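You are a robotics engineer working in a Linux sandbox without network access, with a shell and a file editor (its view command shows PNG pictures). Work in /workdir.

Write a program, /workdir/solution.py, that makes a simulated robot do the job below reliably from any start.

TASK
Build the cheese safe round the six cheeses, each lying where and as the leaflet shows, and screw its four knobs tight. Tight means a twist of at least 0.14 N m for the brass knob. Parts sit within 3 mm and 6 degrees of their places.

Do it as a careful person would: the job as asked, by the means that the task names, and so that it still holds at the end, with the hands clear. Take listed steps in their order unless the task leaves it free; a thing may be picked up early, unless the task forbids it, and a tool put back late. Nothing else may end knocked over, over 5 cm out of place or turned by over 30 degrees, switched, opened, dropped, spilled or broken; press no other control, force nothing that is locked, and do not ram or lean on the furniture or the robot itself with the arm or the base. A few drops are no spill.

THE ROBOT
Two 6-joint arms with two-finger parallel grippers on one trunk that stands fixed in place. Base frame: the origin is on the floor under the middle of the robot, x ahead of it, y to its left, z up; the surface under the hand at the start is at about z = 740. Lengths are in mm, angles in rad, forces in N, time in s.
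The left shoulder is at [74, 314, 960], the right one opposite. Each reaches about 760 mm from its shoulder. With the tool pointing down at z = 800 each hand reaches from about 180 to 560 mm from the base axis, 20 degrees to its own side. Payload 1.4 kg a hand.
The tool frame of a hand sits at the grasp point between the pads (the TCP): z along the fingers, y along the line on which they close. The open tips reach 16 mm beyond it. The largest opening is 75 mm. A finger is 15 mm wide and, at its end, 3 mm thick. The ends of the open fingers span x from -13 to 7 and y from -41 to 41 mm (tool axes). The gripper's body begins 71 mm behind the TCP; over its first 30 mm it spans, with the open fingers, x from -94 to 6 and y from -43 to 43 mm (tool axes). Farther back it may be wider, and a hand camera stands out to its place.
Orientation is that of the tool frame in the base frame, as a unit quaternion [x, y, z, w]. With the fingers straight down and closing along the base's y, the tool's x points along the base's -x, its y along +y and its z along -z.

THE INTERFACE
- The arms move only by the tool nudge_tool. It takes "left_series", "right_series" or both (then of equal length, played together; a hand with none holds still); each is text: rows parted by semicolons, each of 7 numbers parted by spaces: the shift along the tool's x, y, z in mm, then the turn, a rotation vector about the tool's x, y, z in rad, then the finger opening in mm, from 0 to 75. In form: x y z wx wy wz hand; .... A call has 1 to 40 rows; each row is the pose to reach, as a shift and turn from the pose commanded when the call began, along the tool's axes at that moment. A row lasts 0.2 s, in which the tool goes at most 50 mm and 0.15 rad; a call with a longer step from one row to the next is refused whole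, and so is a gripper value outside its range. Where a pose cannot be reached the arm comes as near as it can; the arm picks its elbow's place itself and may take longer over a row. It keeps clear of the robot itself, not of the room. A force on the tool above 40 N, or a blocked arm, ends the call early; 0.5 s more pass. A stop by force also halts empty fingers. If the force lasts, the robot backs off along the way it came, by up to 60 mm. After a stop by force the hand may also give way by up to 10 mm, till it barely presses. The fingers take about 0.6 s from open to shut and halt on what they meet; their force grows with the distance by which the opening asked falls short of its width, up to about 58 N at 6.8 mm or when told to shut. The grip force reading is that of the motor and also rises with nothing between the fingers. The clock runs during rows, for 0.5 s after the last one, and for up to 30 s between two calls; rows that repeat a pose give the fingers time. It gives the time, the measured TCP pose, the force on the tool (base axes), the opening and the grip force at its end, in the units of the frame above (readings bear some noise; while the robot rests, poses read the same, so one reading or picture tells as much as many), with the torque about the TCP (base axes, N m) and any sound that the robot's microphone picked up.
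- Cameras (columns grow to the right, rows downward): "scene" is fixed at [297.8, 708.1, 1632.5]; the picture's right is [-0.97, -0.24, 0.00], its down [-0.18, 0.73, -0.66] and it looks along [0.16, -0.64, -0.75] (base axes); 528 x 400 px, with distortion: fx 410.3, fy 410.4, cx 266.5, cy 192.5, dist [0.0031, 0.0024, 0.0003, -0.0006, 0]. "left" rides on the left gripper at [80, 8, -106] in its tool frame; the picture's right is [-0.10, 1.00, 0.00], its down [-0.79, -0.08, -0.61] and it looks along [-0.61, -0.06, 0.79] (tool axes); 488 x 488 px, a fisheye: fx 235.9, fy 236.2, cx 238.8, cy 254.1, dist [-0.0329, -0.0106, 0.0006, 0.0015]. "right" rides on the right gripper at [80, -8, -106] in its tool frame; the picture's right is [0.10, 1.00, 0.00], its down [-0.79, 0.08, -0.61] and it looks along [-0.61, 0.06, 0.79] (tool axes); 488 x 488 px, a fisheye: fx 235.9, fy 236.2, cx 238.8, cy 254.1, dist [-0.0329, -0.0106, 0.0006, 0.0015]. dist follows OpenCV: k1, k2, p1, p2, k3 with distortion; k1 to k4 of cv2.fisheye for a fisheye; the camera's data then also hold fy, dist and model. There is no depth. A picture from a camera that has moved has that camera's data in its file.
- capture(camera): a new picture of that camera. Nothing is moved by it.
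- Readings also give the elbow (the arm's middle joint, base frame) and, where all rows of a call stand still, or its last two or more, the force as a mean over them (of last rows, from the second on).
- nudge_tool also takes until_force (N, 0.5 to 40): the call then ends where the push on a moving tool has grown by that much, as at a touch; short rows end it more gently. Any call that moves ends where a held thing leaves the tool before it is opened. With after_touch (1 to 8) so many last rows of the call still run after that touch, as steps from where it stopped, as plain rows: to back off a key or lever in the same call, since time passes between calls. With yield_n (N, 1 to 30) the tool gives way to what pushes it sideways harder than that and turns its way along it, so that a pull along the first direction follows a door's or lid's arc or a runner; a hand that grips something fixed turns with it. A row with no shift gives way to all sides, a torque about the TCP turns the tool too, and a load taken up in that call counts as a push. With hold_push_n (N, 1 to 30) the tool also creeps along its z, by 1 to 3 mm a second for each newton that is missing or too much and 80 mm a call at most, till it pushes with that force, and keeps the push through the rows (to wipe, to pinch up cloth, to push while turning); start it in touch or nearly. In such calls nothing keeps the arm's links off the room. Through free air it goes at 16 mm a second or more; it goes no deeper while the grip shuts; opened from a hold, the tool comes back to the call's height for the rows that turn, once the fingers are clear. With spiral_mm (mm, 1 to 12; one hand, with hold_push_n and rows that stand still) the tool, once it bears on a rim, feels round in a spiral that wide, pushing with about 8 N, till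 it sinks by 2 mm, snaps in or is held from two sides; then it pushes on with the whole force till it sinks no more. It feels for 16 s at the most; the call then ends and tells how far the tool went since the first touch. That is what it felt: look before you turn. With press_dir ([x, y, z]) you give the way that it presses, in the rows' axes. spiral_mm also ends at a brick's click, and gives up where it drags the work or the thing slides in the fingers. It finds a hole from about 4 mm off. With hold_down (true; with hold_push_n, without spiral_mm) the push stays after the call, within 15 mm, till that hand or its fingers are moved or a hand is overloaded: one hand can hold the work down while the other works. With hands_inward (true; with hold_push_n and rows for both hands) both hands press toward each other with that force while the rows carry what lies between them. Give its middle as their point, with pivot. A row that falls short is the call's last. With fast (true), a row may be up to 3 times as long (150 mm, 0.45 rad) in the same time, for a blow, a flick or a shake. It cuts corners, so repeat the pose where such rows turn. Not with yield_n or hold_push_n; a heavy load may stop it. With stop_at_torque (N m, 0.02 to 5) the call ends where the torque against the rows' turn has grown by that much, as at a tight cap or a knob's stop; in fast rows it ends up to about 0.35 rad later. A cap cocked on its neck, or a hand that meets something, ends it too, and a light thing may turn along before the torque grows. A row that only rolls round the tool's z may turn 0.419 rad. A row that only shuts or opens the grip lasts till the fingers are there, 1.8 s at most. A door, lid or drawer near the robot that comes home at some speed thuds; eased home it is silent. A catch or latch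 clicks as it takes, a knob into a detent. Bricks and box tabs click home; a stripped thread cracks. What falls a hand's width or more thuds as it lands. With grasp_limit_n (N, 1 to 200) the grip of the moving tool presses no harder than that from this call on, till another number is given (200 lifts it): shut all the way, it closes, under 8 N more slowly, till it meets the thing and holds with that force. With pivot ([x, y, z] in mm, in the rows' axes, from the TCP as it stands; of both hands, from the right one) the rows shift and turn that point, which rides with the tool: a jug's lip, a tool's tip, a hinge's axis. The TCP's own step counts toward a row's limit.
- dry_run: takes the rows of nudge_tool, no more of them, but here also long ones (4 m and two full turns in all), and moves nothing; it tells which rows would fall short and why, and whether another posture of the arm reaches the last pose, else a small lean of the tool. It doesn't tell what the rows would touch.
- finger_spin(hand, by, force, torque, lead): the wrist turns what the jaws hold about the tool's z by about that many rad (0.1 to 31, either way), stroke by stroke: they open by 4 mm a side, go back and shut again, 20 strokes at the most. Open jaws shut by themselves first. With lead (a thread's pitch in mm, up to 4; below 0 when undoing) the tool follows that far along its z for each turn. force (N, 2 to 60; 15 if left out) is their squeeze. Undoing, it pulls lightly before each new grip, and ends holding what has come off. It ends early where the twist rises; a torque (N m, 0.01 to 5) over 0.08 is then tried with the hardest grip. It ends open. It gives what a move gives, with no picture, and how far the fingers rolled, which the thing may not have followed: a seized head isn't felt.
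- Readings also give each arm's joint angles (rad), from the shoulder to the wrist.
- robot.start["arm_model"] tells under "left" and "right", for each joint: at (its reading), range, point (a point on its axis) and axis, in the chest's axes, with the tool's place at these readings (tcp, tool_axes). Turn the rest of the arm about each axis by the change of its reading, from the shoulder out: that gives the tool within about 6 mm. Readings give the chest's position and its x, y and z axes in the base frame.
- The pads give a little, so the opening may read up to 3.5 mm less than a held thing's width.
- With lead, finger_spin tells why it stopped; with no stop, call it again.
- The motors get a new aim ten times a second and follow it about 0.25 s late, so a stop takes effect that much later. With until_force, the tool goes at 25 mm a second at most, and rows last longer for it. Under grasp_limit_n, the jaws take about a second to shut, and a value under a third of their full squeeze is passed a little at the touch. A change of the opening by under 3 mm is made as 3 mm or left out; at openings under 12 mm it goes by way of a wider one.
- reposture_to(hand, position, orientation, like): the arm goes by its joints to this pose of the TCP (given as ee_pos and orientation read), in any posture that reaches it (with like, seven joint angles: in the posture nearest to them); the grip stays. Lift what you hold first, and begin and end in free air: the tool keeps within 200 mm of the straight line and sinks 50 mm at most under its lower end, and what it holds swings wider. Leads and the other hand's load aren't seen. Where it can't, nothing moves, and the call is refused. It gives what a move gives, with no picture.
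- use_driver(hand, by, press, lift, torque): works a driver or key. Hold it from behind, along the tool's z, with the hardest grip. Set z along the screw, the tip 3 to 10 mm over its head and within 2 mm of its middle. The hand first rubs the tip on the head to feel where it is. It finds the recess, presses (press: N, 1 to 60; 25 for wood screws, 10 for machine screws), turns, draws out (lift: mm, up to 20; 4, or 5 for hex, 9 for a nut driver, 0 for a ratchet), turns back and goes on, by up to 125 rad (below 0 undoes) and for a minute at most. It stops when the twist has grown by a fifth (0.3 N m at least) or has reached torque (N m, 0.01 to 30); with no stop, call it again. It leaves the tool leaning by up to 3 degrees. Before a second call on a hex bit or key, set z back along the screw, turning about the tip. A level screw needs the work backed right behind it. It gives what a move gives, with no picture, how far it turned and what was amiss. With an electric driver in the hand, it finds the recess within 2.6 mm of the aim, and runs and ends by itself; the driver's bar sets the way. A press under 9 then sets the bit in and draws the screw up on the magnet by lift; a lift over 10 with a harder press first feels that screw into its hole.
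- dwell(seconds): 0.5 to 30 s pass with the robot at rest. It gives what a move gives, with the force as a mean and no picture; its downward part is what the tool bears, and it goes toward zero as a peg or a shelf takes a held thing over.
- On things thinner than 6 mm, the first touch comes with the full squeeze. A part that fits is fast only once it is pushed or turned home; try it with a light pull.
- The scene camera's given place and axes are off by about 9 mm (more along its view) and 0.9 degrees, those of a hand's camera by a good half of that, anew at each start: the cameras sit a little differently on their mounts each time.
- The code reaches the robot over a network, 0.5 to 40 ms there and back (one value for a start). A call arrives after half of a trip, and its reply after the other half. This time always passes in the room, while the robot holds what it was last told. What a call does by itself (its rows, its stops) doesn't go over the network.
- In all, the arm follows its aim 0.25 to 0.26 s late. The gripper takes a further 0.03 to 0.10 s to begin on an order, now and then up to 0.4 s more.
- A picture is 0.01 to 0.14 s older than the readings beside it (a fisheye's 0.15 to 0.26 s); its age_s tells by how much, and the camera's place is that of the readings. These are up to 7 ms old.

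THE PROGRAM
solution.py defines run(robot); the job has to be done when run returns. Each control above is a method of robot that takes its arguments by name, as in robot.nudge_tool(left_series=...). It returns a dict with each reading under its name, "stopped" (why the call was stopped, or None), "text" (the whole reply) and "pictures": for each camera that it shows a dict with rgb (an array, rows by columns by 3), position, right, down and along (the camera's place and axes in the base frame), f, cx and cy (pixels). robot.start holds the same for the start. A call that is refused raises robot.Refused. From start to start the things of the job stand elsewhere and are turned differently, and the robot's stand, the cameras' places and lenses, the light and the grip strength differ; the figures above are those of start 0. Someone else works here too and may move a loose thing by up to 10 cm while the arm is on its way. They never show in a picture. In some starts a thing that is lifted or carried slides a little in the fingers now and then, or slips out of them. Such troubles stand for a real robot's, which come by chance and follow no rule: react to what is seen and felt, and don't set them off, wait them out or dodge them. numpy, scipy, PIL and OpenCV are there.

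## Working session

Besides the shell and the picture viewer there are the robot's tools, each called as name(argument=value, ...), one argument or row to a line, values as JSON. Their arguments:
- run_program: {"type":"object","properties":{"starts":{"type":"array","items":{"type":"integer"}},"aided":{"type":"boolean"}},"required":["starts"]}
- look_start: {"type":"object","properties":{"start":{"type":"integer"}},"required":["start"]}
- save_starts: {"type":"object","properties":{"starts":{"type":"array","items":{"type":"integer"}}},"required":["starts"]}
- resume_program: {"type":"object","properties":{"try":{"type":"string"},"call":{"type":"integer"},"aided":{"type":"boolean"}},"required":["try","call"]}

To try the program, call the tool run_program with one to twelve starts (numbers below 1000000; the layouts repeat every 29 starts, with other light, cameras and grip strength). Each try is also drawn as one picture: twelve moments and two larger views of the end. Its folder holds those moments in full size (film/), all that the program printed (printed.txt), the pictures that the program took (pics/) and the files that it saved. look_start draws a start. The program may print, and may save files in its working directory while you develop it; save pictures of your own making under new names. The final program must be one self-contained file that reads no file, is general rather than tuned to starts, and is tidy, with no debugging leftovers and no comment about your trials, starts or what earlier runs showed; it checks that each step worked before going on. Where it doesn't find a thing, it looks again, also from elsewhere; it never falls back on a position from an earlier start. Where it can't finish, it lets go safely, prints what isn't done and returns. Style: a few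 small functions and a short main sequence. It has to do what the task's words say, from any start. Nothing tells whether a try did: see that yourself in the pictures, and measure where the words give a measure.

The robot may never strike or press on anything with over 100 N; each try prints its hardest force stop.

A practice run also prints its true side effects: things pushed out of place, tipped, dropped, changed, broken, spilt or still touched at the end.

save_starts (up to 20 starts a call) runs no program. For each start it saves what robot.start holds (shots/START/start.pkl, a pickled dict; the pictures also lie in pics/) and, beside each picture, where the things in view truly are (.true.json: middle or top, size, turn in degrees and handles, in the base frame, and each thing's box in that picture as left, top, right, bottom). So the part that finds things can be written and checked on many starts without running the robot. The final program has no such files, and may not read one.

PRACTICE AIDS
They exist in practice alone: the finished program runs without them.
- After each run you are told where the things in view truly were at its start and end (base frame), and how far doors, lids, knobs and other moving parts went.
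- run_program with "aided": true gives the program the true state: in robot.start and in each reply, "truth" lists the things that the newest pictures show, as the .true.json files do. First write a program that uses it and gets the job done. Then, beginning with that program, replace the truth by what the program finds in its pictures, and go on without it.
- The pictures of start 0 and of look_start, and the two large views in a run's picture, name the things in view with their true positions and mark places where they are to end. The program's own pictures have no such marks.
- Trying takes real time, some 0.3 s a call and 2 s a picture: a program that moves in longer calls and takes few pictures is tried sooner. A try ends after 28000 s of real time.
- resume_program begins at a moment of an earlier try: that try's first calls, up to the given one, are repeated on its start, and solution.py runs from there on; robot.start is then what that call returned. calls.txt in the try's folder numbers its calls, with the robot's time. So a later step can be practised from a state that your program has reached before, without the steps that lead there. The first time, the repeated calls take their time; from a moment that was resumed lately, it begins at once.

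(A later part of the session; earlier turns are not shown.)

```bash
cd /workdir && ls && wc -l src/* && cat src/a_math.py src/b_shapes.py
```

```text
ba.py
boot.py
build.sh
det.py
dev.py
dev0.py
dims.py
ed.py
ev.py
fake.py
fake2.py
fit2.py
fit3.py
fit4.py
fit5.py
fitarm.py
go.sh
insp.py
kin.py
lay.py
moved.py
ms.py
old
pics
rep.sh
rp.py
runs
shots
show.sh
solution.py
src
start0
study.py
study2.py
sv.py
tmp
tools.py
z.py
   149 src/a_math.py
   198 src/b_shapes.py
   349 src/c_belief.py
   227 src/d_find.py
   147 src/e_motion.py
   164 src/f_plan.py
   392 src/g_job.py
   520 src/h_main.py
    18 src/x2.py
     8 src/x3.py
    65 src/x_log.py
  2237 total
"""Builds the cheese safe with two arms, guided by the hand cameras.

Every part has a model. Its edges are fitted to each picture in one filter, which also learns the errors of the
arms and the camera mounts. Grasps and paths are planned on these models. Lengths are in mm, angles in rad.
"""
import itertools
from collections import namedtuple

import cv2
import numpy as np
from scipy.spatial import ConvexHull
from scipy.spatial.transform import Rotation

EX, EY, EZ = np.eye(3)
DEG = np.pi / 180
TABLE = 740.0


# ---------------------------------------------------------------- poses

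def unit(v):
    return v / (np.linalg.norm(v, axis=-1, keepdims=True) + 1e-12)


def rot(v):
    return cv2.Rodrigues(np.asarray(v, float))[0]


def rotvec(R):
    return Rotation.from_matrix(R).as_rotvec()


def pose(p=(0, 0, 0), R=None):
    T = np.eye(4)
    T[:3, 3] = p
    if R is not None:
        T[:3, :3] = R
    return T


def flat(x, y, z, yaw=0.0):
    return pose((x, y, z), rot(yaw * EZ))


def twist(x):
    return pose(x[:3], rot(x[3:]))


def inv(T):
    return pose(-T[:3, :3].T @ T[:3, 3], T[:3, :3].T)


def apply(T, P):
    return np.asarray(P, float) @ T[:3, :3].T + T[:3, 3]


def placed(cloud, poses):
    return cloud @ np.swapaxes(poses[..., :3, :3], -1, -2) + poses[..., None, :3, 3]


def shifted(T, by):
    T = T.copy()
    T[..., :3, 3] += by
    return T


def yaw_of(T):
    return np.arctan2(T[1, 0], T[0, 0])


def gap(A, B):
    """The distance and the angle between two poses."""
    return np.linalg.norm(A[:3, 3] - B[:3, 3]), np.arccos(np.clip((np.sum(A[:3, :3] * B[:3, :3]) - 1) / 2, -1, 1))


def between(A, B, part):
    return pose(A[:3, 3] + (B[:3, 3] - A[:3, 3]) * part, rot(rotvec(B[:3, :3] @ A[:3, :3].T) * part) @ A[:3, :3])


# ---------------------------------------------------------------- arm kinematics

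SIDE = {"left": 1.0, "right": -1.0}
Q_LOW = np.array([-2.583, -1.536, 0.035, -1.536, 0.035, -2.059])
Q_HIGH = np.array([3.019, 2.059, 3.054, 1.536, 3.107, 2.059])
UPPER, FORE, FORE_BEND = 264.0, np.hypot(245.0, 60.0), np.arctan2(60.0, 245.0)
DOWN = np.diag([-1.0, 1.0, -1.0])
STIFFNESS = np.array([230, 200, 220, 19, 12, 10])  # of the joints, in N m / rad


def chain(side, q):
    """Joint points, joint axes and tool pose for six joint angles."""
    links = (((60, 300 * side, 960), -side * EZ, q[0]), ((20, 0, 0), EY, q[1]), ((0, 0, 264), EY, q[2] - np.pi / 2),
             ((245, 0, 60), EY, q[3] - np.pi / 2), ((0, 0, -74), side * EX, q[4] - np.pi / 2),
             ((0, 0, 0), side * EZ, q[5]))
    p, R, points, axes = np.zeros(3), np.eye(3), [], []
    for step, axis, angle in links:
        p = p + R @ step
        points.append(p)
        axes.append(R @ axis)
        R = R @ rot(axis * angle)
    return np.array(points), np.array(axes), pose(p + R @ (-44.0, 0, -166.3), R @ DOWN)


def fk(side, q):
    return chain(side, q)[2]


def ik(side, T):
    """Joint angles (elbow up) for one or many tool poses; the arm is straight for those beyond its reach."""
    x, y, z = (T[..., :3, i] for i in range(3))
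    wrist = T[..., :3, 3] - 44.0 * x - 166.3 * z - (60, 300 * side, 960)
    turn = np.arctan2(wrist[..., 1], wrist[..., 0])
    ahead, across = (np.stack([np.cos(a), np.sin(a), 0 * a], -1) for a in (turn, turn + np.pi / 2))
    swing = np.arcsin(np.clip(np.sum(across * z, -1), -1, 1))
    pitch = np.arctan2(-np.sum(ahead * z, -1), -z[..., 2])
    roll = np.arctan2(-np.sum(across * x, -1), np.sum(across * y, -1))
    out, up = np.sum(ahead * wrist, -1) - 20 + 74 * np.sin(pitch), wrist[..., 2] + 74 * np.cos(pitch)
    bend = np.arccos(np.clip((out ** 2 + up ** 2 - UPPER ** 2 - FORE ** 2) / (2 * UPPER * FORE), -1, 1))
    shoulder = np.arctan2(out, up) - np.arctan2(FORE * np.sin(bend), UPPER + FORE * np.cos(bend))
    elbow = bend + FORE_BEND
    return np.stack([-side * turn, shoulder, elbow, pitch - shoulder - elbow + np.pi, side * swing + np.pi / 2,
                     side * roll], -1)


def leeway(q):
    """How far joint angles lie inside their limits; 100 mm short of full stretch counts as 1 rad."""
    spare = (UPPER + FORE) * (1 - np.cos(np.maximum(q[..., 2] - FORE_BEND, 0) / 2))
    return np.minimum(np.minimum(q - Q_LOW, Q_HIGH - q).min(-1), spare / 100)


def motions(points, axes, T):
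    """How the tool shifts and turns with each joint."""
    return np.hstack([np.cross(axes, T[:3, 3] - points), axes]).T


def gravity(points, axes, T):
    """The torque of the arm's own weight at each joint (N m)."""
    centres = np.array([(points[1] + points[2]) / 2, (points[2] + points[3]) / 2, (points[3] + points[4]) / 2,
                        *apply(T, [(-44, 0, -150), (-40, 0, -90)])])
    lever = (centres[None] - points[:, None]) * np.triu(np.ones((6, 6)))[:, 1:, None]
    moment = np.array([1.24, 0.85, 0.46, 0.35, 0.6]) @ lever * 9.81e-3
    return moment[:, 0] * axes[:, 1] - moment[:, 1] * axes[:, 0]


def tool_frame(yaw, tilt=0.0, lean=0.0):
    """Fingers down with the camera behind them as seen along `yaw`, the tips swung ahead and to the left."""
    return rot(yaw * EZ) @ rot(-tilt * EY) @ rot(lean * EX) @ DOWN


# ---------------------------------------------------------------- shapes

# The tone of a top face (log brightness, log red over blue, greenness), then how much each of these varies.
PAINTS = {
    "table": (4.75, -0.25, 0.02, 0.45, 0.12, 0.04), "marble": (5.33, 0.1, 0.02, 0.3, 0.11, 0.04),
    "mat": (5.15, 0.68, 0.21, 0.3, 0.2, 0.07), "hole": (3.9, 0.35, 0.05, 0.6, 0.4, 0.1),
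    "pine": (4.85, 0.8, 0.11, 0.42, 0.25, 0.06), "teak": (4.3, 1.2, 0.03, 0.42, 0.33, 0.12),
    "brass": (4.4, 1.2, 0.33, 0.7, 0.4, 0.15), "white": (5.45, 0.13, 0.03, 0.3, 0.13, 0.04),
    "yellow": (5.0, 1.2, 0.39, 0.35, 0.28, 0.08), "orange": (5.05, 1.05, 0.2, 0.35, 0.28, 0.07),
    "grey": (5.15, 0.09, 0.01, 0.3, 0.11, 0.04), "black": (3.6, 0.2, 0.02, 0.55, 0.25, 0.07),
    "vague": (4.7, 0.2, 0.04, 0.6, 0.5, 0.1)}
PAINT = {name: i for i, name in enumerate(PAINTS)}
TONES = np.array(list(PAINTS.values()))


def rect(a, b, x=0.0, y=0.0):
    return np.array([(-a, -b), (a, -b), (a, b), (-a, b)]) + (x, y)


def disc(r, x=0.0, y=0.0, n=20):
    a = np.arange(n) * 2 * np.pi / n
    return np.column_stack([np.cos(a), np.sin(a)]) * r * (1 + 3.3 / n ** 2) + (x, y)


def rounded(a, r):
    arcs = [k * np.pi / 2 + np.linspace(np.pi, 1.5 * np.pi, 4) for k in range(4)]
    return np.vstack([c + r * np.column_stack([np.cos(t), np.sin(t)]) for c, t in zip(rect(a - r, a - r), arcs)])


class Solid:
    """A body lofted through counter-clockwise outlines at rising heights; one outline alone makes a marking."""

    def __init__(self, paint, *levels, at=np.eye(4)):
        self.paint = PAINT[paint]
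        self.rings = apply(at, [np.column_stack([outline, np.full(len(outline), z)]) for z, outline in levels])
        self.up = at[:3, 2]
        corners = self.rings.reshape(-1, 3)
        hull = ConvexHull(corners if len(levels) > 1 else np.vstack([corners, corners - 0.1 * self.up]))
        self.planes = hull.equations[np.unique(hull.equations.round(3) + 0.0, axis=0, return_index=True)[1]]
        self.centre = (corners.min(0) + corners.max(0)) / 2
        self.radius = np.linalg.norm(corners - self.centre, axis=1).max()

    def edges(self):
        """Start, end, and the normals of the faces on the left and on the right of each edge."""
        ring, after = self.rings, np.roll(self.rings, -1, 1)
        walls = unit(np.cross(after[1:] - ring[:-1], ring[1:] - after[:-1]))
        cap = np.broadcast_to(self.up, ring[:1].shape)
        faces = np.concatenate([-cap, walls, cap])
        around = np.stack([ring, after, faces[1:], faces[:-1]], 2).reshape(-1, 4, 3)
        upward = np.stack([ring[:-1], ring[1:], np.roll(walls, 1, 1), walls], 2).reshape(-1, 4, 3)
        edges = np.concatenate([around, upward])
        return edges[np.sum(np.cross(edges[:, 2], edges[:, 3]) * (edges[:, 1] - edges[:, 0]), 1) > -1e-6]

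    def distance(self, P):
        return (P @ self.planes[:, :3].T + self.planes[:, 3]).max(-1)

    def hit(self, origin, rays):
        """How far each ray goes till it meets the body's hull, and the normal there."""
        along = rays @ self.planes[:, :3].T + 1e-12
        t = -(self.planes[:, :3] @ origin + self.planes[:, 3]) / along
        entry = np.where(along < 0, t, -np.inf)
        near = entry.max(1)
        met = (near > 0) & (near < np.where(along > 0, t, np.inf).min(1))
        return np.where(met, near, np.inf), self.planes[entry.argmax(1), :3]


def prism(paint, outline, low, high):
    return Solid(paint, (low, outline), (high, outline))


class Shape:
    """Solids with points spread along their edges."""

    def __init__(self, solids, step=4.0, sharp=0.8):
        self.solids, rows = solids, []
        for k, solid in enumerate(solids):
            for a, b, left, right in solid.edges():
                length = np.linalg.norm(b - a)
                n = max(int(length / step), int(length > 1.4))
                rows += [(*(a + (b - a) * (i + 0.5) / n), *unit(b - a), *left, *right, k) for i in range(n)]
        rows = np.array(rows)
        for k, solid in enumerate(solids):
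            aside = 0.4 * (rows[:, 6:9] - rows[:, 9:12])
            seam = np.minimum(solid.distance(rows[:, :3] + aside), solid.distance(rows[:, :3] - aside)) < 0
            same = [j != k and solids[j].paint == solid.paint for j in rows[:, 12].astype(int)]
            rows = rows[~(seam & same)]
        self.points, self.along, self.left, self.right = (rows[:, i:i + 3] for i in (0, 3, 6, 9))
        self.solid, self.crease = rows[:, 12].astype(int), np.sum(self.left * self.right, 1) < sharp
        self.paint = np.array([s.paint for s in solids])[self.solid]
        self.low, self.high = self.points.min(0), self.points.max(0)
        self.middle, self.box = (self.low + self.high) / 2, np.array([*itertools.product(*zip(self.low, self.high))])
        cloud = np.vstack([s.rings.reshape(-1, 3) for s in solids] + [self.points])
        self.cloud = cloud[np.unique(cloud // 5, axis=0, return_index=True)[1]]

    def distance(self, P):
        return np.min([s.distance(P) for s in self.solids if len(s.rings) > 1], 0)


CORNERS = rect(100.0, 75.0)
BASE_TOP, SHELF_TOP, RACK_TOP, POST_RACK_TOP = 24, 56, 20, 22
POST_HEIGHT, TENON, STUD, PANEL_HEIGHT, ROOF_THICK = 110, 15, 22, 108, 10
POST_SLOTS, PANEL_SLOTS = (-75, -25, 25, 75), (-57, -19, 19, 57)


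def base_shape():
    return Shape([prism("marble", rect(120, 95), 0, BASE_TOP)]
                 + [Solid("hole", (BASE_TOP + 0.1, rect(8.8, 8.8, *corner))) for corner in CORNERS]
                 + [Solid("mat", (BASE_TOP + 0.2, disc(24.9, x, n=28))) for x in (-52.3, 0, 52.3)], 5)


def post_shape(a=13, groove=4.9, floor=6.8):
    blocks = ((-a, -a, floor, floor), (floor, -a, a, -groove), (-a, floor, -groove, a), (groove, groove, a, a))
    return Shape([prism("teak", [(x, y), (X, y), (X, Y), (x, Y)], 0, POST_HEIGHT) for x, y, X, Y in blocks]
                 + [prism("teak", rect(7.5, 7.5), -TENON, 0),
                    prism("brass", disc(2.9, n=10), POST_HEIGHT, POST_HEIGHT + STUD)], 3.5)


def panel_shape(half, bar=13, stile=14):
    return Shape([prism("pine", rect(stile / 2, 4, s * (half - stile / 2)), 0, PANEL_HEIGHT) for s in (-1, 1)]
                 + [prism("pine", rect(half - stile, 4), z, z + bar) for z in (0, PANEL_HEIGHT - bar)]
                 + [prism("vague", rect(half - stile, 0.3), bar, PANEL_HEIGHT - bar)], 5)


def shelf_shape(under=SHELF_TOP - 11.6):
    return Shape([prism("pine", rect(85, 6.75, 0, y), under, SHELF_TOP) for y in np.linspace(-53.25, 53.25, 4)]
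                 + [prism("pine", rect(4.75, 60, x), under, SHELF_TOP) for x in (-80.25, 80.25)]
                 + [prism("pine", rect(5, 5, *corner), 0, under) for corner in rect(80, 55)], 5)


def roof_shape():
    return Shape([prism("teak", rect(116, 91), 0, ROOF_THICK),
                  Solid("pine", (ROOF_THICK, disc(11.8)), (34.4, disc(11.8)), (37, disc(9.2)))]
                 + [Solid("hole", (ROOF_THICK + 0.1, disc(4.5, *corner, n=12))) for corner in CORNERS], 5)


def drum(paint, r, height, foot=3.0):
    return Solid(paint, (0, disc(r - foot)), (foot, disc(r)), (height - 4, disc(r)), (height, disc(r - 4)))


def knob_shape():
    return Shape([drum("brass", 11, 22, 0.5), Solid("hole", (0.1, disc(3.3, n=10)), at=pose(R=DOWN))], 3)


def square_shape():
    face, side = rounded(20, 3.5), rounded(23, 6.5)
    return Shape([Solid("orange", (0, face), (3, side), (21.3, side), (24.3, face))], 3)


def pyramid_shape():
    foot = rounded(23.1, 6.1)
    return Shape([Solid("grey", (0, foot), (11.4, foot), (37.3, rounded(12, 3.1)))], 3, 0.94)


def heart_shape():
    t = -np.arange(32) * np.pi / 16
    y = 13 * np.cos(t) - 5 * np.cos(2 * t) - 2 * np.cos(3 * t) - np.cos(4 * t)
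    return Shape([prism("white", np.column_stack([24.8 * np.sin(t) ** 3, 1.556 * (y + 2.54)]), 0, 24)], 3)


def log_shape():
    face, side = (np.clip(disc(r, 0, 13, 14), (-99, 0), (99, 13 + r)) for r in (13.3, 16))
    return Shape([Solid("grey", (-36, face), (-33.3, side), (33.3, side), (36, face), at=pose(R=rot(np.pi / 2 * EX)))], 3)


def rack_shape(half, top, holes, step):
    return Shape([prism("pine", rect(*half), 0, top)] + [Solid("hole", (top + 0.1, hole)) for hole in holes], step)


def finger_shape(side):
    def level(z, near, thick):
        far, pad = -6.9 - 0.84 * (16 - z), 0.15 + 0.03 * (16 - z)
        outline = np.array([(far, pad), (near, pad), (near, thick), (far, thick)]) * (1, side)
        return z, outline[::side]
    tip, knuckle, root = level(16, 6, 2.8), level(-11.4, 6.25, 7.55), level(-40, 6.45, 19.2)
    return Shape([Solid("black", knuckle, tip), Solid("black", root, knuckle),
                  Solid("vague", level(-69, 7, 25), level(-52, 7, 25), level(-39, 6.45, 18.7))], 2.0)


def palm_shape():
    """The gripper's body, the wrist, and the camera on its bracket."""
    return Shape([prism("vague", rect(51, 45, -44), -90, -63), prism("vague", disc(32, -44, n=10), -280, -90),
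                  prism("vague", rect(15, 17, 89), -140, -122), prism("vague", rect(8, 15, 80), -122, -104),
                  prism("vague", rect(47, 5, 35), -140, -120)]
                 + [Solid("vague", (-62.5, rect(51, y, -44))) for y in (10, 28)], 6)


SHAPES = {
    "base": base_shape(), "post": post_shape(), "short": panel_shape(67), "long": panel_shape(92),
    "shelf": shelf_shape(), "roof": roof_shape(), "knob": knob_shape(),
    "white": Shape([drum("white", 23, 34)], 3), "yellow": Shape([drum("yellow", 23, 26)], 3),
    "square": square_shape(), "pyramid": pyramid_shape(), "heart": heart_shape(), "log": log_shape(),
    "post rack": rack_shape((100, 28), POST_RACK_TOP, [rect(8.8, 8.8, x) for x in POST_SLOTS], 5),
    "panel rack": rack_shape((102.5, 76), RACK_TOP, [rect(94.6, 5, 0, y) for y in PANEL_SLOTS], 6),
    "finger+": finger_shape(1), "finger-": finger_shape(-1), "palm": palm_shape()}
CHEESES = ("pyramid", "white", "yellow", "heart", "log", "square")
SMALL = CHEESES + ("knob",)
PANELS = ("short", "long")
SLABS = ("base", "shelf", "roof", "post rack", "panel rack")  # things on whose flat tops others can come to lie
```

```bash
cd /workdir && cat src/c_belief.py
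```

```text
# ---------------------------------------------------------------- what is known, and how pictures improve it

def spread(*values):
    """Six standard deviations from three in mm and three in degrees."""
    return np.array(values, float) * (1, 1, 1, DEG, DEG, DEG)


def lying(shift, turn):
    return spread(shift, shift, 0.25, 0.15, 0.15, turn)


class Belief:
    """The mean and covariance of all small unknown errors: of the arms, the cameras and the things."""

    def __init__(self):
        self.mean, self.cov = np.zeros(0), np.zeros((0, 0))
        self.things, self.arms, self.table = [], [], np.all(np.abs(GRID - (470, -50)) < (340, 600), 2)

    def add(self, sigma):
        index = slice(len(self.mean), len(self.mean) + len(sigma))
        self.mean, self.cov = np.pad(self.mean, (0, len(sigma))), np.pad(self.cov, (0, len(sigma)))
        self.loosen(index, sigma)
        return index

    def loosen(self, index, sigma):
        self.cov = self.cov.copy()
        self.cov[index, index] += np.diag(np.square(sigma))

    def reset(self, index, sigma):
        self.mean[index] = self.cov[index] = self.cov[:, index] = 0
        self.loosen(index, sigma)

    def learn(self, slope, surprise, sigma):
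        """Takes in one measurement that grows with the unknowns by `slope`."""
        gain = self.cov @ slope / (slope @ self.cov @ slope + sigma ** 2)
        self.mean, self.cov = self.mean + gain * surprise, self.cov - np.outer(gain, slope @ self.cov)

    def bodies(self):
        known = [t for t in self.things if t.known and getattr(t.parent, "known", True)]
        return known + [part for arm in self.arms for part in arm.parts]


class Frame:
    """An uncertain pose that rides on a parent frame (None: the room)."""

    def __init__(self, belief, kind=None):
        self.belief, self.kind, self.shape, self.index = belief, kind, SHAPES.get(kind), belief.add(np.zeros(6))
        self.parent, self.pivot, self.rest, self.known = None, np.eye(4), np.eye(4), False
        self.trail, self.losses = [], 0

    def put(self, parent, local, sigma, pivot=None):
        self.parent, self.pivot, self.known = parent, local if pivot is None else pivot, True
        self.rest = inv(self.pivot) @ local
        self.belief.reset(self.index, sigma)
        return self

    def loosen(self, sigma):
        self.belief.loosen(self.index, sigma)

    def lose(self):
        """Notes that a thing has to be looked for, and where it was last."""
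        self.trail, self.losses = self.trail[-1:] + [self.pose()], self.losses + 1
        self.put(None, self.pose(), np.zeros(6)).known = False

    def local(self):
        return self.pivot @ twist(self.belief.mean[self.index]) @ self.rest

    def pose(self):
        return self.local() if self.parent is None else self.parent.pose() @ self.local()

    def middle(self):
        return apply(self.pose(), self.shape.middle)

    def top(self):
        return apply(self.pose(), self.shape.cloud)[:, 2].max()

    def tilt(self):
        return np.arccos(np.clip(self.pose()[2, 2], -1, 1))

    def jacobian(self):
        """How the frame moves in the room (as a twist) with each unknown."""
        J = np.zeros((6, len(self.belief.mean))) if self.parent is None else self.parent.jacobian()
        G = self.pose() @ inv(self.rest)
        R = G[:3, :3]
        J[:, self.index] = np.block([[R, np.cross(G[:3, 3], R.T).T], [0 * R, R]])
        return J

    def rides_on(self, frame):
        return self is frame or (self.parent is not None and self.parent.rides_on(frame))

    def with_riders(self):
        return [t for t in self.belief.things if t is self or (t.known and t.rides_on(self))]


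def capped(turns, limit=0.15):
    return turns / np.maximum(np.abs(turns).max(-1, keepdims=True) / limit, 1)


class Linkage:
    """An arm whose true joint angles differ from the readings.

    They do so by offsets, by sag, by slack that comes and goes, and by a trim: turns of the joints, capped in size,
    that shift the tool so that the readings are about true where the hand points down ahead of the shoulder.
    """

    OFFSET = np.array([0.35, 0.35, 0.4, 3.8, 1.6, 3.5]) * DEG
    SAG = np.array([0.0, 0.05, 0.04, 0.3, 0.45, 0.3]) * DEG
    SLACK = np.array([0.13, 0.08, 0.1, 0.2, 0.2, 0.3]) * DEG

    def __init__(self, belief, side, q, mount):
        self.belief, self.side, self.q, self.mount, self.tints = belief, side, q, mount, []
        self.offset, self.sag, self.slack, self.trim = (
            belief.add(sigma) for sigma in (self.OFFSET, 0.7 * self.SAG, self.SLACK, (3, 2.5, 3)))
        self.foot, self.camera = Frame(belief), Frame(belief).put(self, mount, spread(4, 4, 5, 0.4, 0.4, 0.4))
        self.parts = [Frame(belief, kind).put(self, np.eye(4), np.zeros(6)) for kind in ("finger+", "finger-", "palm")]
        self.foot.put(None, np.eye(4), spread(1.5, 1.5, 1.5, 0.25, 0.35, 0), pose((60, 300 * side, 920)))
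        belief.mean[self.foot.index] = spread(0, 0, 0, 0, -0.85, 0)
        tie = np.eye(len(belief.mean))
        tie[self.trim, self.offset] = -motions(*chain(side, ik(side, pose((400, 300 * side, 800), DOWN))))[:3]
        belief.cov = tie @ belief.cov @ tie.T
        self.set_reading(q, 75.0)
        belief.arms.append(self)

    def set_reading(self, q, width):
        b, keep = self.belief, np.exp(-np.abs(q - self.q).sum() / 0.6)
        b.mean[self.slack] *= keep
        b.cov[self.slack] *= keep
        b.cov[:, self.slack] *= keep
        b.cov[self.slack, self.slack] += np.diag(self.SLACK ** 2 * (1 - keep ** 2))
        self.q, self.width, self.cache = q, width, (None, None)
        for finger, sign in zip(self.parts, (1, -1)):
            finger.pivot = pose(sign * width / 2 * EY)

    def error(self, q):
        """How far the joints truly lie from these readings, and how that grows with the sag and with the trim."""
        x, links = self.belief.mean, chain(self.side, q)
        load = gravity(*links)
        trims = capped((x[self.trim] + np.eye(4, 3)) @ np.linalg.inv(motions(*links) + 1e-9 * np.eye(6))[:, :3].T)
        return x[self.offset] + x[self.slack] + (self.SAG + x[self.sag]) * load + trims[3], load, trims[:3] - trims[3]

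    def links_at(self, q):
        """The true joint points, joint axes and tool pose for some readings."""
        F, (points, axes, T) = self.foot.pose(), chain(self.side, q + self.error(q)[0])
        return apply(F, points), axes @ F[:3, :3].T, F @ T

    def links(self):
        if self.cache[0] != self.belief.mean.tobytes():
            self.cache = self.belief.mean.tobytes(), self.links_at(self.q)
        return self.cache[1]

    def pose(self):
        return self.links()[2]

    def jacobian(self):
        (points, axes, _), (_, load, trims) = self.links(), self.error(self.q)
        J, S = self.foot.jacobian(), motions(points, axes, np.eye(4))
        J[:, self.offset], J[:, self.slack], J[:, self.sag], J[:, self.trim] = S, S, S * load, S @ trims.T
        return J

    def rides_on(self, frame):
        return self is frame


def link_balls(points, axes):
    """Centres and radii of balls that cover an arm from its shoulder to its wrist."""
    upper, fore = np.linspace(points[1], points[2], 6), np.linspace(points[2], points[3], 7)
    return np.vstack([upper, fore, points[4], points[4] + 45 * unit(np.cross(points[4] - points[3], axes[3]))]), 45.0


def tone(rgb):
    """Log brightness, log red over blue, and greenness."""
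    r, g, b = np.moveaxis(np.log(rgb + 10), -1, 0)
    return np.stack([np.log(rgb.mean(-1) + 10), r - b, g - (r + b) / 2], -1)


class Picture:
    """A fisheye picture, with the readings of both arms at its time."""

    def __init__(self, data, arm):
        self.arm, self.readings = arm, [(a.q, a.width) for a in arm.belief.arms]
        self.focal, self.centre = np.array([data["f"], data["fy"]]), np.array([data["cx"] + 1.3, data["cy"] + 0.3])
        self.dist, self.raw = data["dist"], data["rgb"]
        self.rgb = cv2.GaussianBlur(self.raw.astype(np.float32), (0, 0), 0.6)
        tones = tone(self.rgb[20:230:3, 60:430:3]).reshape(-1, 3)
        arm.tints.append(np.percentile(tones[tones[:, 0] >= np.median(tones[:, 0]), 1], 20))
        self.cast = np.array([0, np.median(arm.tints) + 0.29, 0])

    def recall(self):
        """Sets the arms' models as they stood for this picture."""
        for arm, reading in zip(self.arm.belief.arms, self.readings):
            arm.set_reading(*reading)
        return self

    def project(self, X):
        r = np.hypot(X[..., 0], X[..., 1]) + 1e-9
        angle = np.arctan2(r, X[..., 2])
        bent = angle * np.polyval([*self.dist[::-1], 1], np.minimum(angle, 1.5) ** 2)
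        return X[..., :2] * (bent / r)[..., None] * self.focal + self.centre

    def shows(self, uv):
        return np.linalg.norm(uv - 243.5, axis=-1) < 233

    def tones(self, rgb):
        return tone(rgb) - self.cast * np.clip((252 - rgb.max(-1, keepdims=True)) / 20, 0, 1)

    def colours(self, uv):
        return cv2.remap(self.rgb, uv.astype(np.float32), None, cv2.INTER_CUBIC).clip(0, 255)


def cast_rays(picture, rays, owner=None, solid=None):
    """Distance, paint and upward share of the normal of what each ray meets first, its own solid aside."""
    belief, eye = picture.arm.belief, picture.arm.camera.pose()[:3, 3]
    depth = np.where(rays[:, 2] < -0.05, (TABLE - eye[2]) / np.minimum(rays[:, 2], -0.05), 1e4)
    on_table = belief.table[cells(eye + depth[:, None] * rays)]
    paint, upward = np.where(on_table, PAINT["table"], PAINT["vague"]), np.ones(len(rays))
    for body in belief.bodies():
        T = body.pose()
        origin, local = apply(inv(T), eye), rays @ T[:3, :3]
        for k, s in enumerate(body.shape.solids):
            to_centre = s.centre - origin
            near = np.maximum(local @ to_centre, 0) ** 2 > to_centre @ to_centre - s.radius ** 2
            near = np.flatnonzero(near if owner is None else near & ((owner != id(body)) | (solid != k)))
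            if len(near):
                t, normal = s.hit(origin, local[near])
                first = t < depth[near]
                near = near[first]
                depth[near], paint[near], upward[near] = t[first], s.paint, normal[first] @ T[2, :3]
    for arm in belief.arms:
        if arm is not picture.arm:
            centres, radius = link_balls(*arm.links()[:2])
            t = rays @ (centres - eye).T
            t = np.where((t > 0) & (np.sum((centres - eye) ** 2, 1) - t ** 2 < radius ** 2), t, np.inf).min(1)
            paint[t < depth] = PAINT["vague"]
            depth = np.minimum(depth, t)
    return depth, paint, upward


def expected(paint, upward):
    tones = TONES[paint]
    tones[:, 0] -= np.where(paint == PAINT["black"], 0, 0.7 * (1 - np.clip(upward, 0, 1)))
    return tones


def distinct(sides):
    """Whether the tones on the two sides of each edge differ enough to be sure that it shows."""
    return np.linalg.norm((sides[:, 0, :3] - sides[:, 1, :3]) / (0.3, 0.3, 0.15), axis=1) > 1


def visible_edges(picture, bodies, faint=False):
    """For each body, the edge points in view and the tones expected on their left and right."""
    C, rows = picture.arm.camera.pose(), []
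    for body in bodies:
        T, s = body.pose(), body.shape
        to_eye = apply(inv(T), C[:3, 3]) - s.points
        far = np.linalg.norm(to_eye, axis=1)
        left, right = np.sum(s.left * to_eye, 1) / far, np.sum(s.right * to_eye, 1) / far
        use = (np.maximum(left, right) > 0) & (s.crease | (np.minimum(left, right) < 0)) & (far < 750)
        use &= picture.shows(picture.project(apply(inv(C) @ T, s.points))) & (s.paint != PAINT["vague"])
        i = np.flatnonzero(use)
        rows.append((i, np.full(len(i), id(body)), s.solid[i], s.paint[i], -unit(to_eye[i]) @ T[:3, :3].T, far[i],
                     np.column_stack([left[i], right[i]]), np.column_stack([s.left[i], s.right[i]]).reshape(-1, 2, 3) @ T[2, :3]))
    index, owner, solid, paint, rays, far, facing, upward = map(np.concatenate, zip(*rows))
    depth, behind, behind_up = cast_rays(picture, rays, owner, solid)
    sides = np.stack([expected(np.where(facing[:, k] > 0, paint, behind),
                               np.where(facing[:, k] > 0, upward[:, k], behind_up)) for k in (0, 1)], 1)
    sliver = (facing.min(1) > 0) & (facing.min(1) < 0.12)
    seen = (depth > far - 2.0) & (distinct(sides) | faint) & ~sliver
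    seen &= (behind != PAINT["vague"]) | (depth > far + 10) | (facing.min(1) > 0)
    return {b: (index[m], sides[m]) for b in bodies for m in [seen & (owner == id(b))] if m.sum() >= 6}


def edges_in_view(picture, bodies):
    return sum(len(index) for index, _ in visible_edges(picture, bodies).values())


def edge_geometry(picture, body, index):
    """Where edge points fall in the picture, the edges' normals there, and how they shift with a twist of the body."""
    C, T = picture.arm.camera.pose(), body.pose()
    X = apply(T, body.shape.points[index])
    seen = apply(inv(C), X)
    uv = picture.project(seen)
    slope = (picture.project(seen[:, None] + 0.01 * C[:3, :3]) - uv[:, None]) / 0.01
    along = unit(np.einsum("ni,nij->nj", body.shape.along[index] @ T[:3, :3].T, slope))
    normal = along[:, ::-1] * (-1, 1)
    g = np.einsum("nij,nj->ni", slope, normal)
    return uv, normal, np.hstack([g, np.cross(X, g)])


def search_edges(picture, uv, normal, sides, sigma):
    """The likeliest edge on each normal: its offset in pixels and the belief in it."""
    reach = int(2.5 * sigma.max()) + 2
    steps = np.arange(-2 * reach - 4, 2 * reach + 5) / 2
    profile = picture.colours(uv[:, None] + steps[:, None] * normal[:, None])
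    tones, steps = picture.tones(profile), steps[4:-4]
    rise = np.linalg.norm(profile[:, 2:] - profile[:, :-2], axis=2)
    before, here, after = rise[:, 2:-4], rise[:, 3:-3], rise[:, 4:-2]
    offset = steps + 0.25 * np.clip((after - before) / np.maximum(2 * here - before - after, 1e-6), -1, 1)
    offset -= 0.2 * np.tanh(2 * (tones[:, :-8, 0] - tones[:, 8:, 0]))
    strength = (here / (profile[:, 4:-4].mean(2) + 25) / 0.1) ** 2
    misfit = sum(np.minimum((((t - sides[:, k, None, :3]) / sides[:, k, None, 3:]) ** 2).sum(2), 9)
                 for k, t in enumerate((tones[:, :-8], tones[:, 8:])))
    chance = ((here > before) & (here >= after)) * strength / (1 + strength) * np.exp(-misfit / 4)
    chance *= np.exp(-0.5 * (offset / sigma[:, None]) ** 2)
    best = np.arange(len(uv)), chance.argmax(1)
    return offset[best], chance[best] / (chance.sum(1) + 0.04)


def fit(picture, bodies, rounds=7, widest=12.0, jolt=0.0):
    """Fits the bodies' edges to the picture, updates the belief, and tells how well each body matched (0 to 1)."""
    belief, camera = picture.arm.belief, picture.arm.camera
    prior, scores, cov = belief.mean, {}, belief.cov
    belief.mean = prior + jolt
    for n in range(rounds):
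        if n in (0, rounds // 2, rounds - 2):
            edges = visible_edges(picture, bodies, n == rounds - 2)
        H, pull, eye = np.zeros_like(cov), np.zeros_like(prior), camera.jacobian()
        for body, (index, sides) in edges.items():
            uv, normal, J = edge_geometry(picture, body, index)
            A = body.jacobian() - eye
            doubt = np.sqrt(np.maximum(np.sum(J @ (A @ belief.cov @ A.T) * J, 1), 0))
            sigma = np.hypot(0.7, np.minimum(doubt, widest) * max(0, 1 - n / (rounds - 2.0)) ** 2)
            offset, weight = search_edges(picture, uv, normal, sides, sigma)
            scores[body] = weight[distinct(sides)].sum() / max(distinct(sides).sum(), 1), distinct(sides).sum()
            weight *= min(1, 25 / (weight.sum() + 1e-6)) / (0.6 * sigma) ** 2
            H += A.T @ (J.T * weight) @ J @ A
            pull += A.T @ (J.T @ (weight * offset))
        cov = np.linalg.solve(np.eye(len(H)) + belief.cov @ H, belief.cov)
        belief.mean = prior + cov @ (pull + H @ (belief.mean - prior))
    belief.cov = (cov + cov.T) / 2
    return scores


def overall(scores):
    return sum(match * n for match, n in scores) / (sum(n for _, n in scores) + 3)


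def best_fit(picture, bodies, tries, enough=0.7):
    """Fits from several starting points, drawn from the belief, till one matches well."""
    belief, rng, results = picture.arm.belief, np.random.default_rng(0), []
    mean, cov = belief.mean, belief.cov
    while len(results) < tries and not (results and results[-1][0] > enough):
        belief.mean, belief.cov = mean, cov
        jolt = rng.multivariate_normal(0 * mean, cov, check_valid="ignore") if results else 0.0
        scores = fit(picture, bodies, 12, 8 if results else 12, jolt)
        results.append((overall(scores.values()), belief.mean, belief.cov))
    match, belief.mean, belief.cov = max(results, key=lambda result: result[0])
    return match
```

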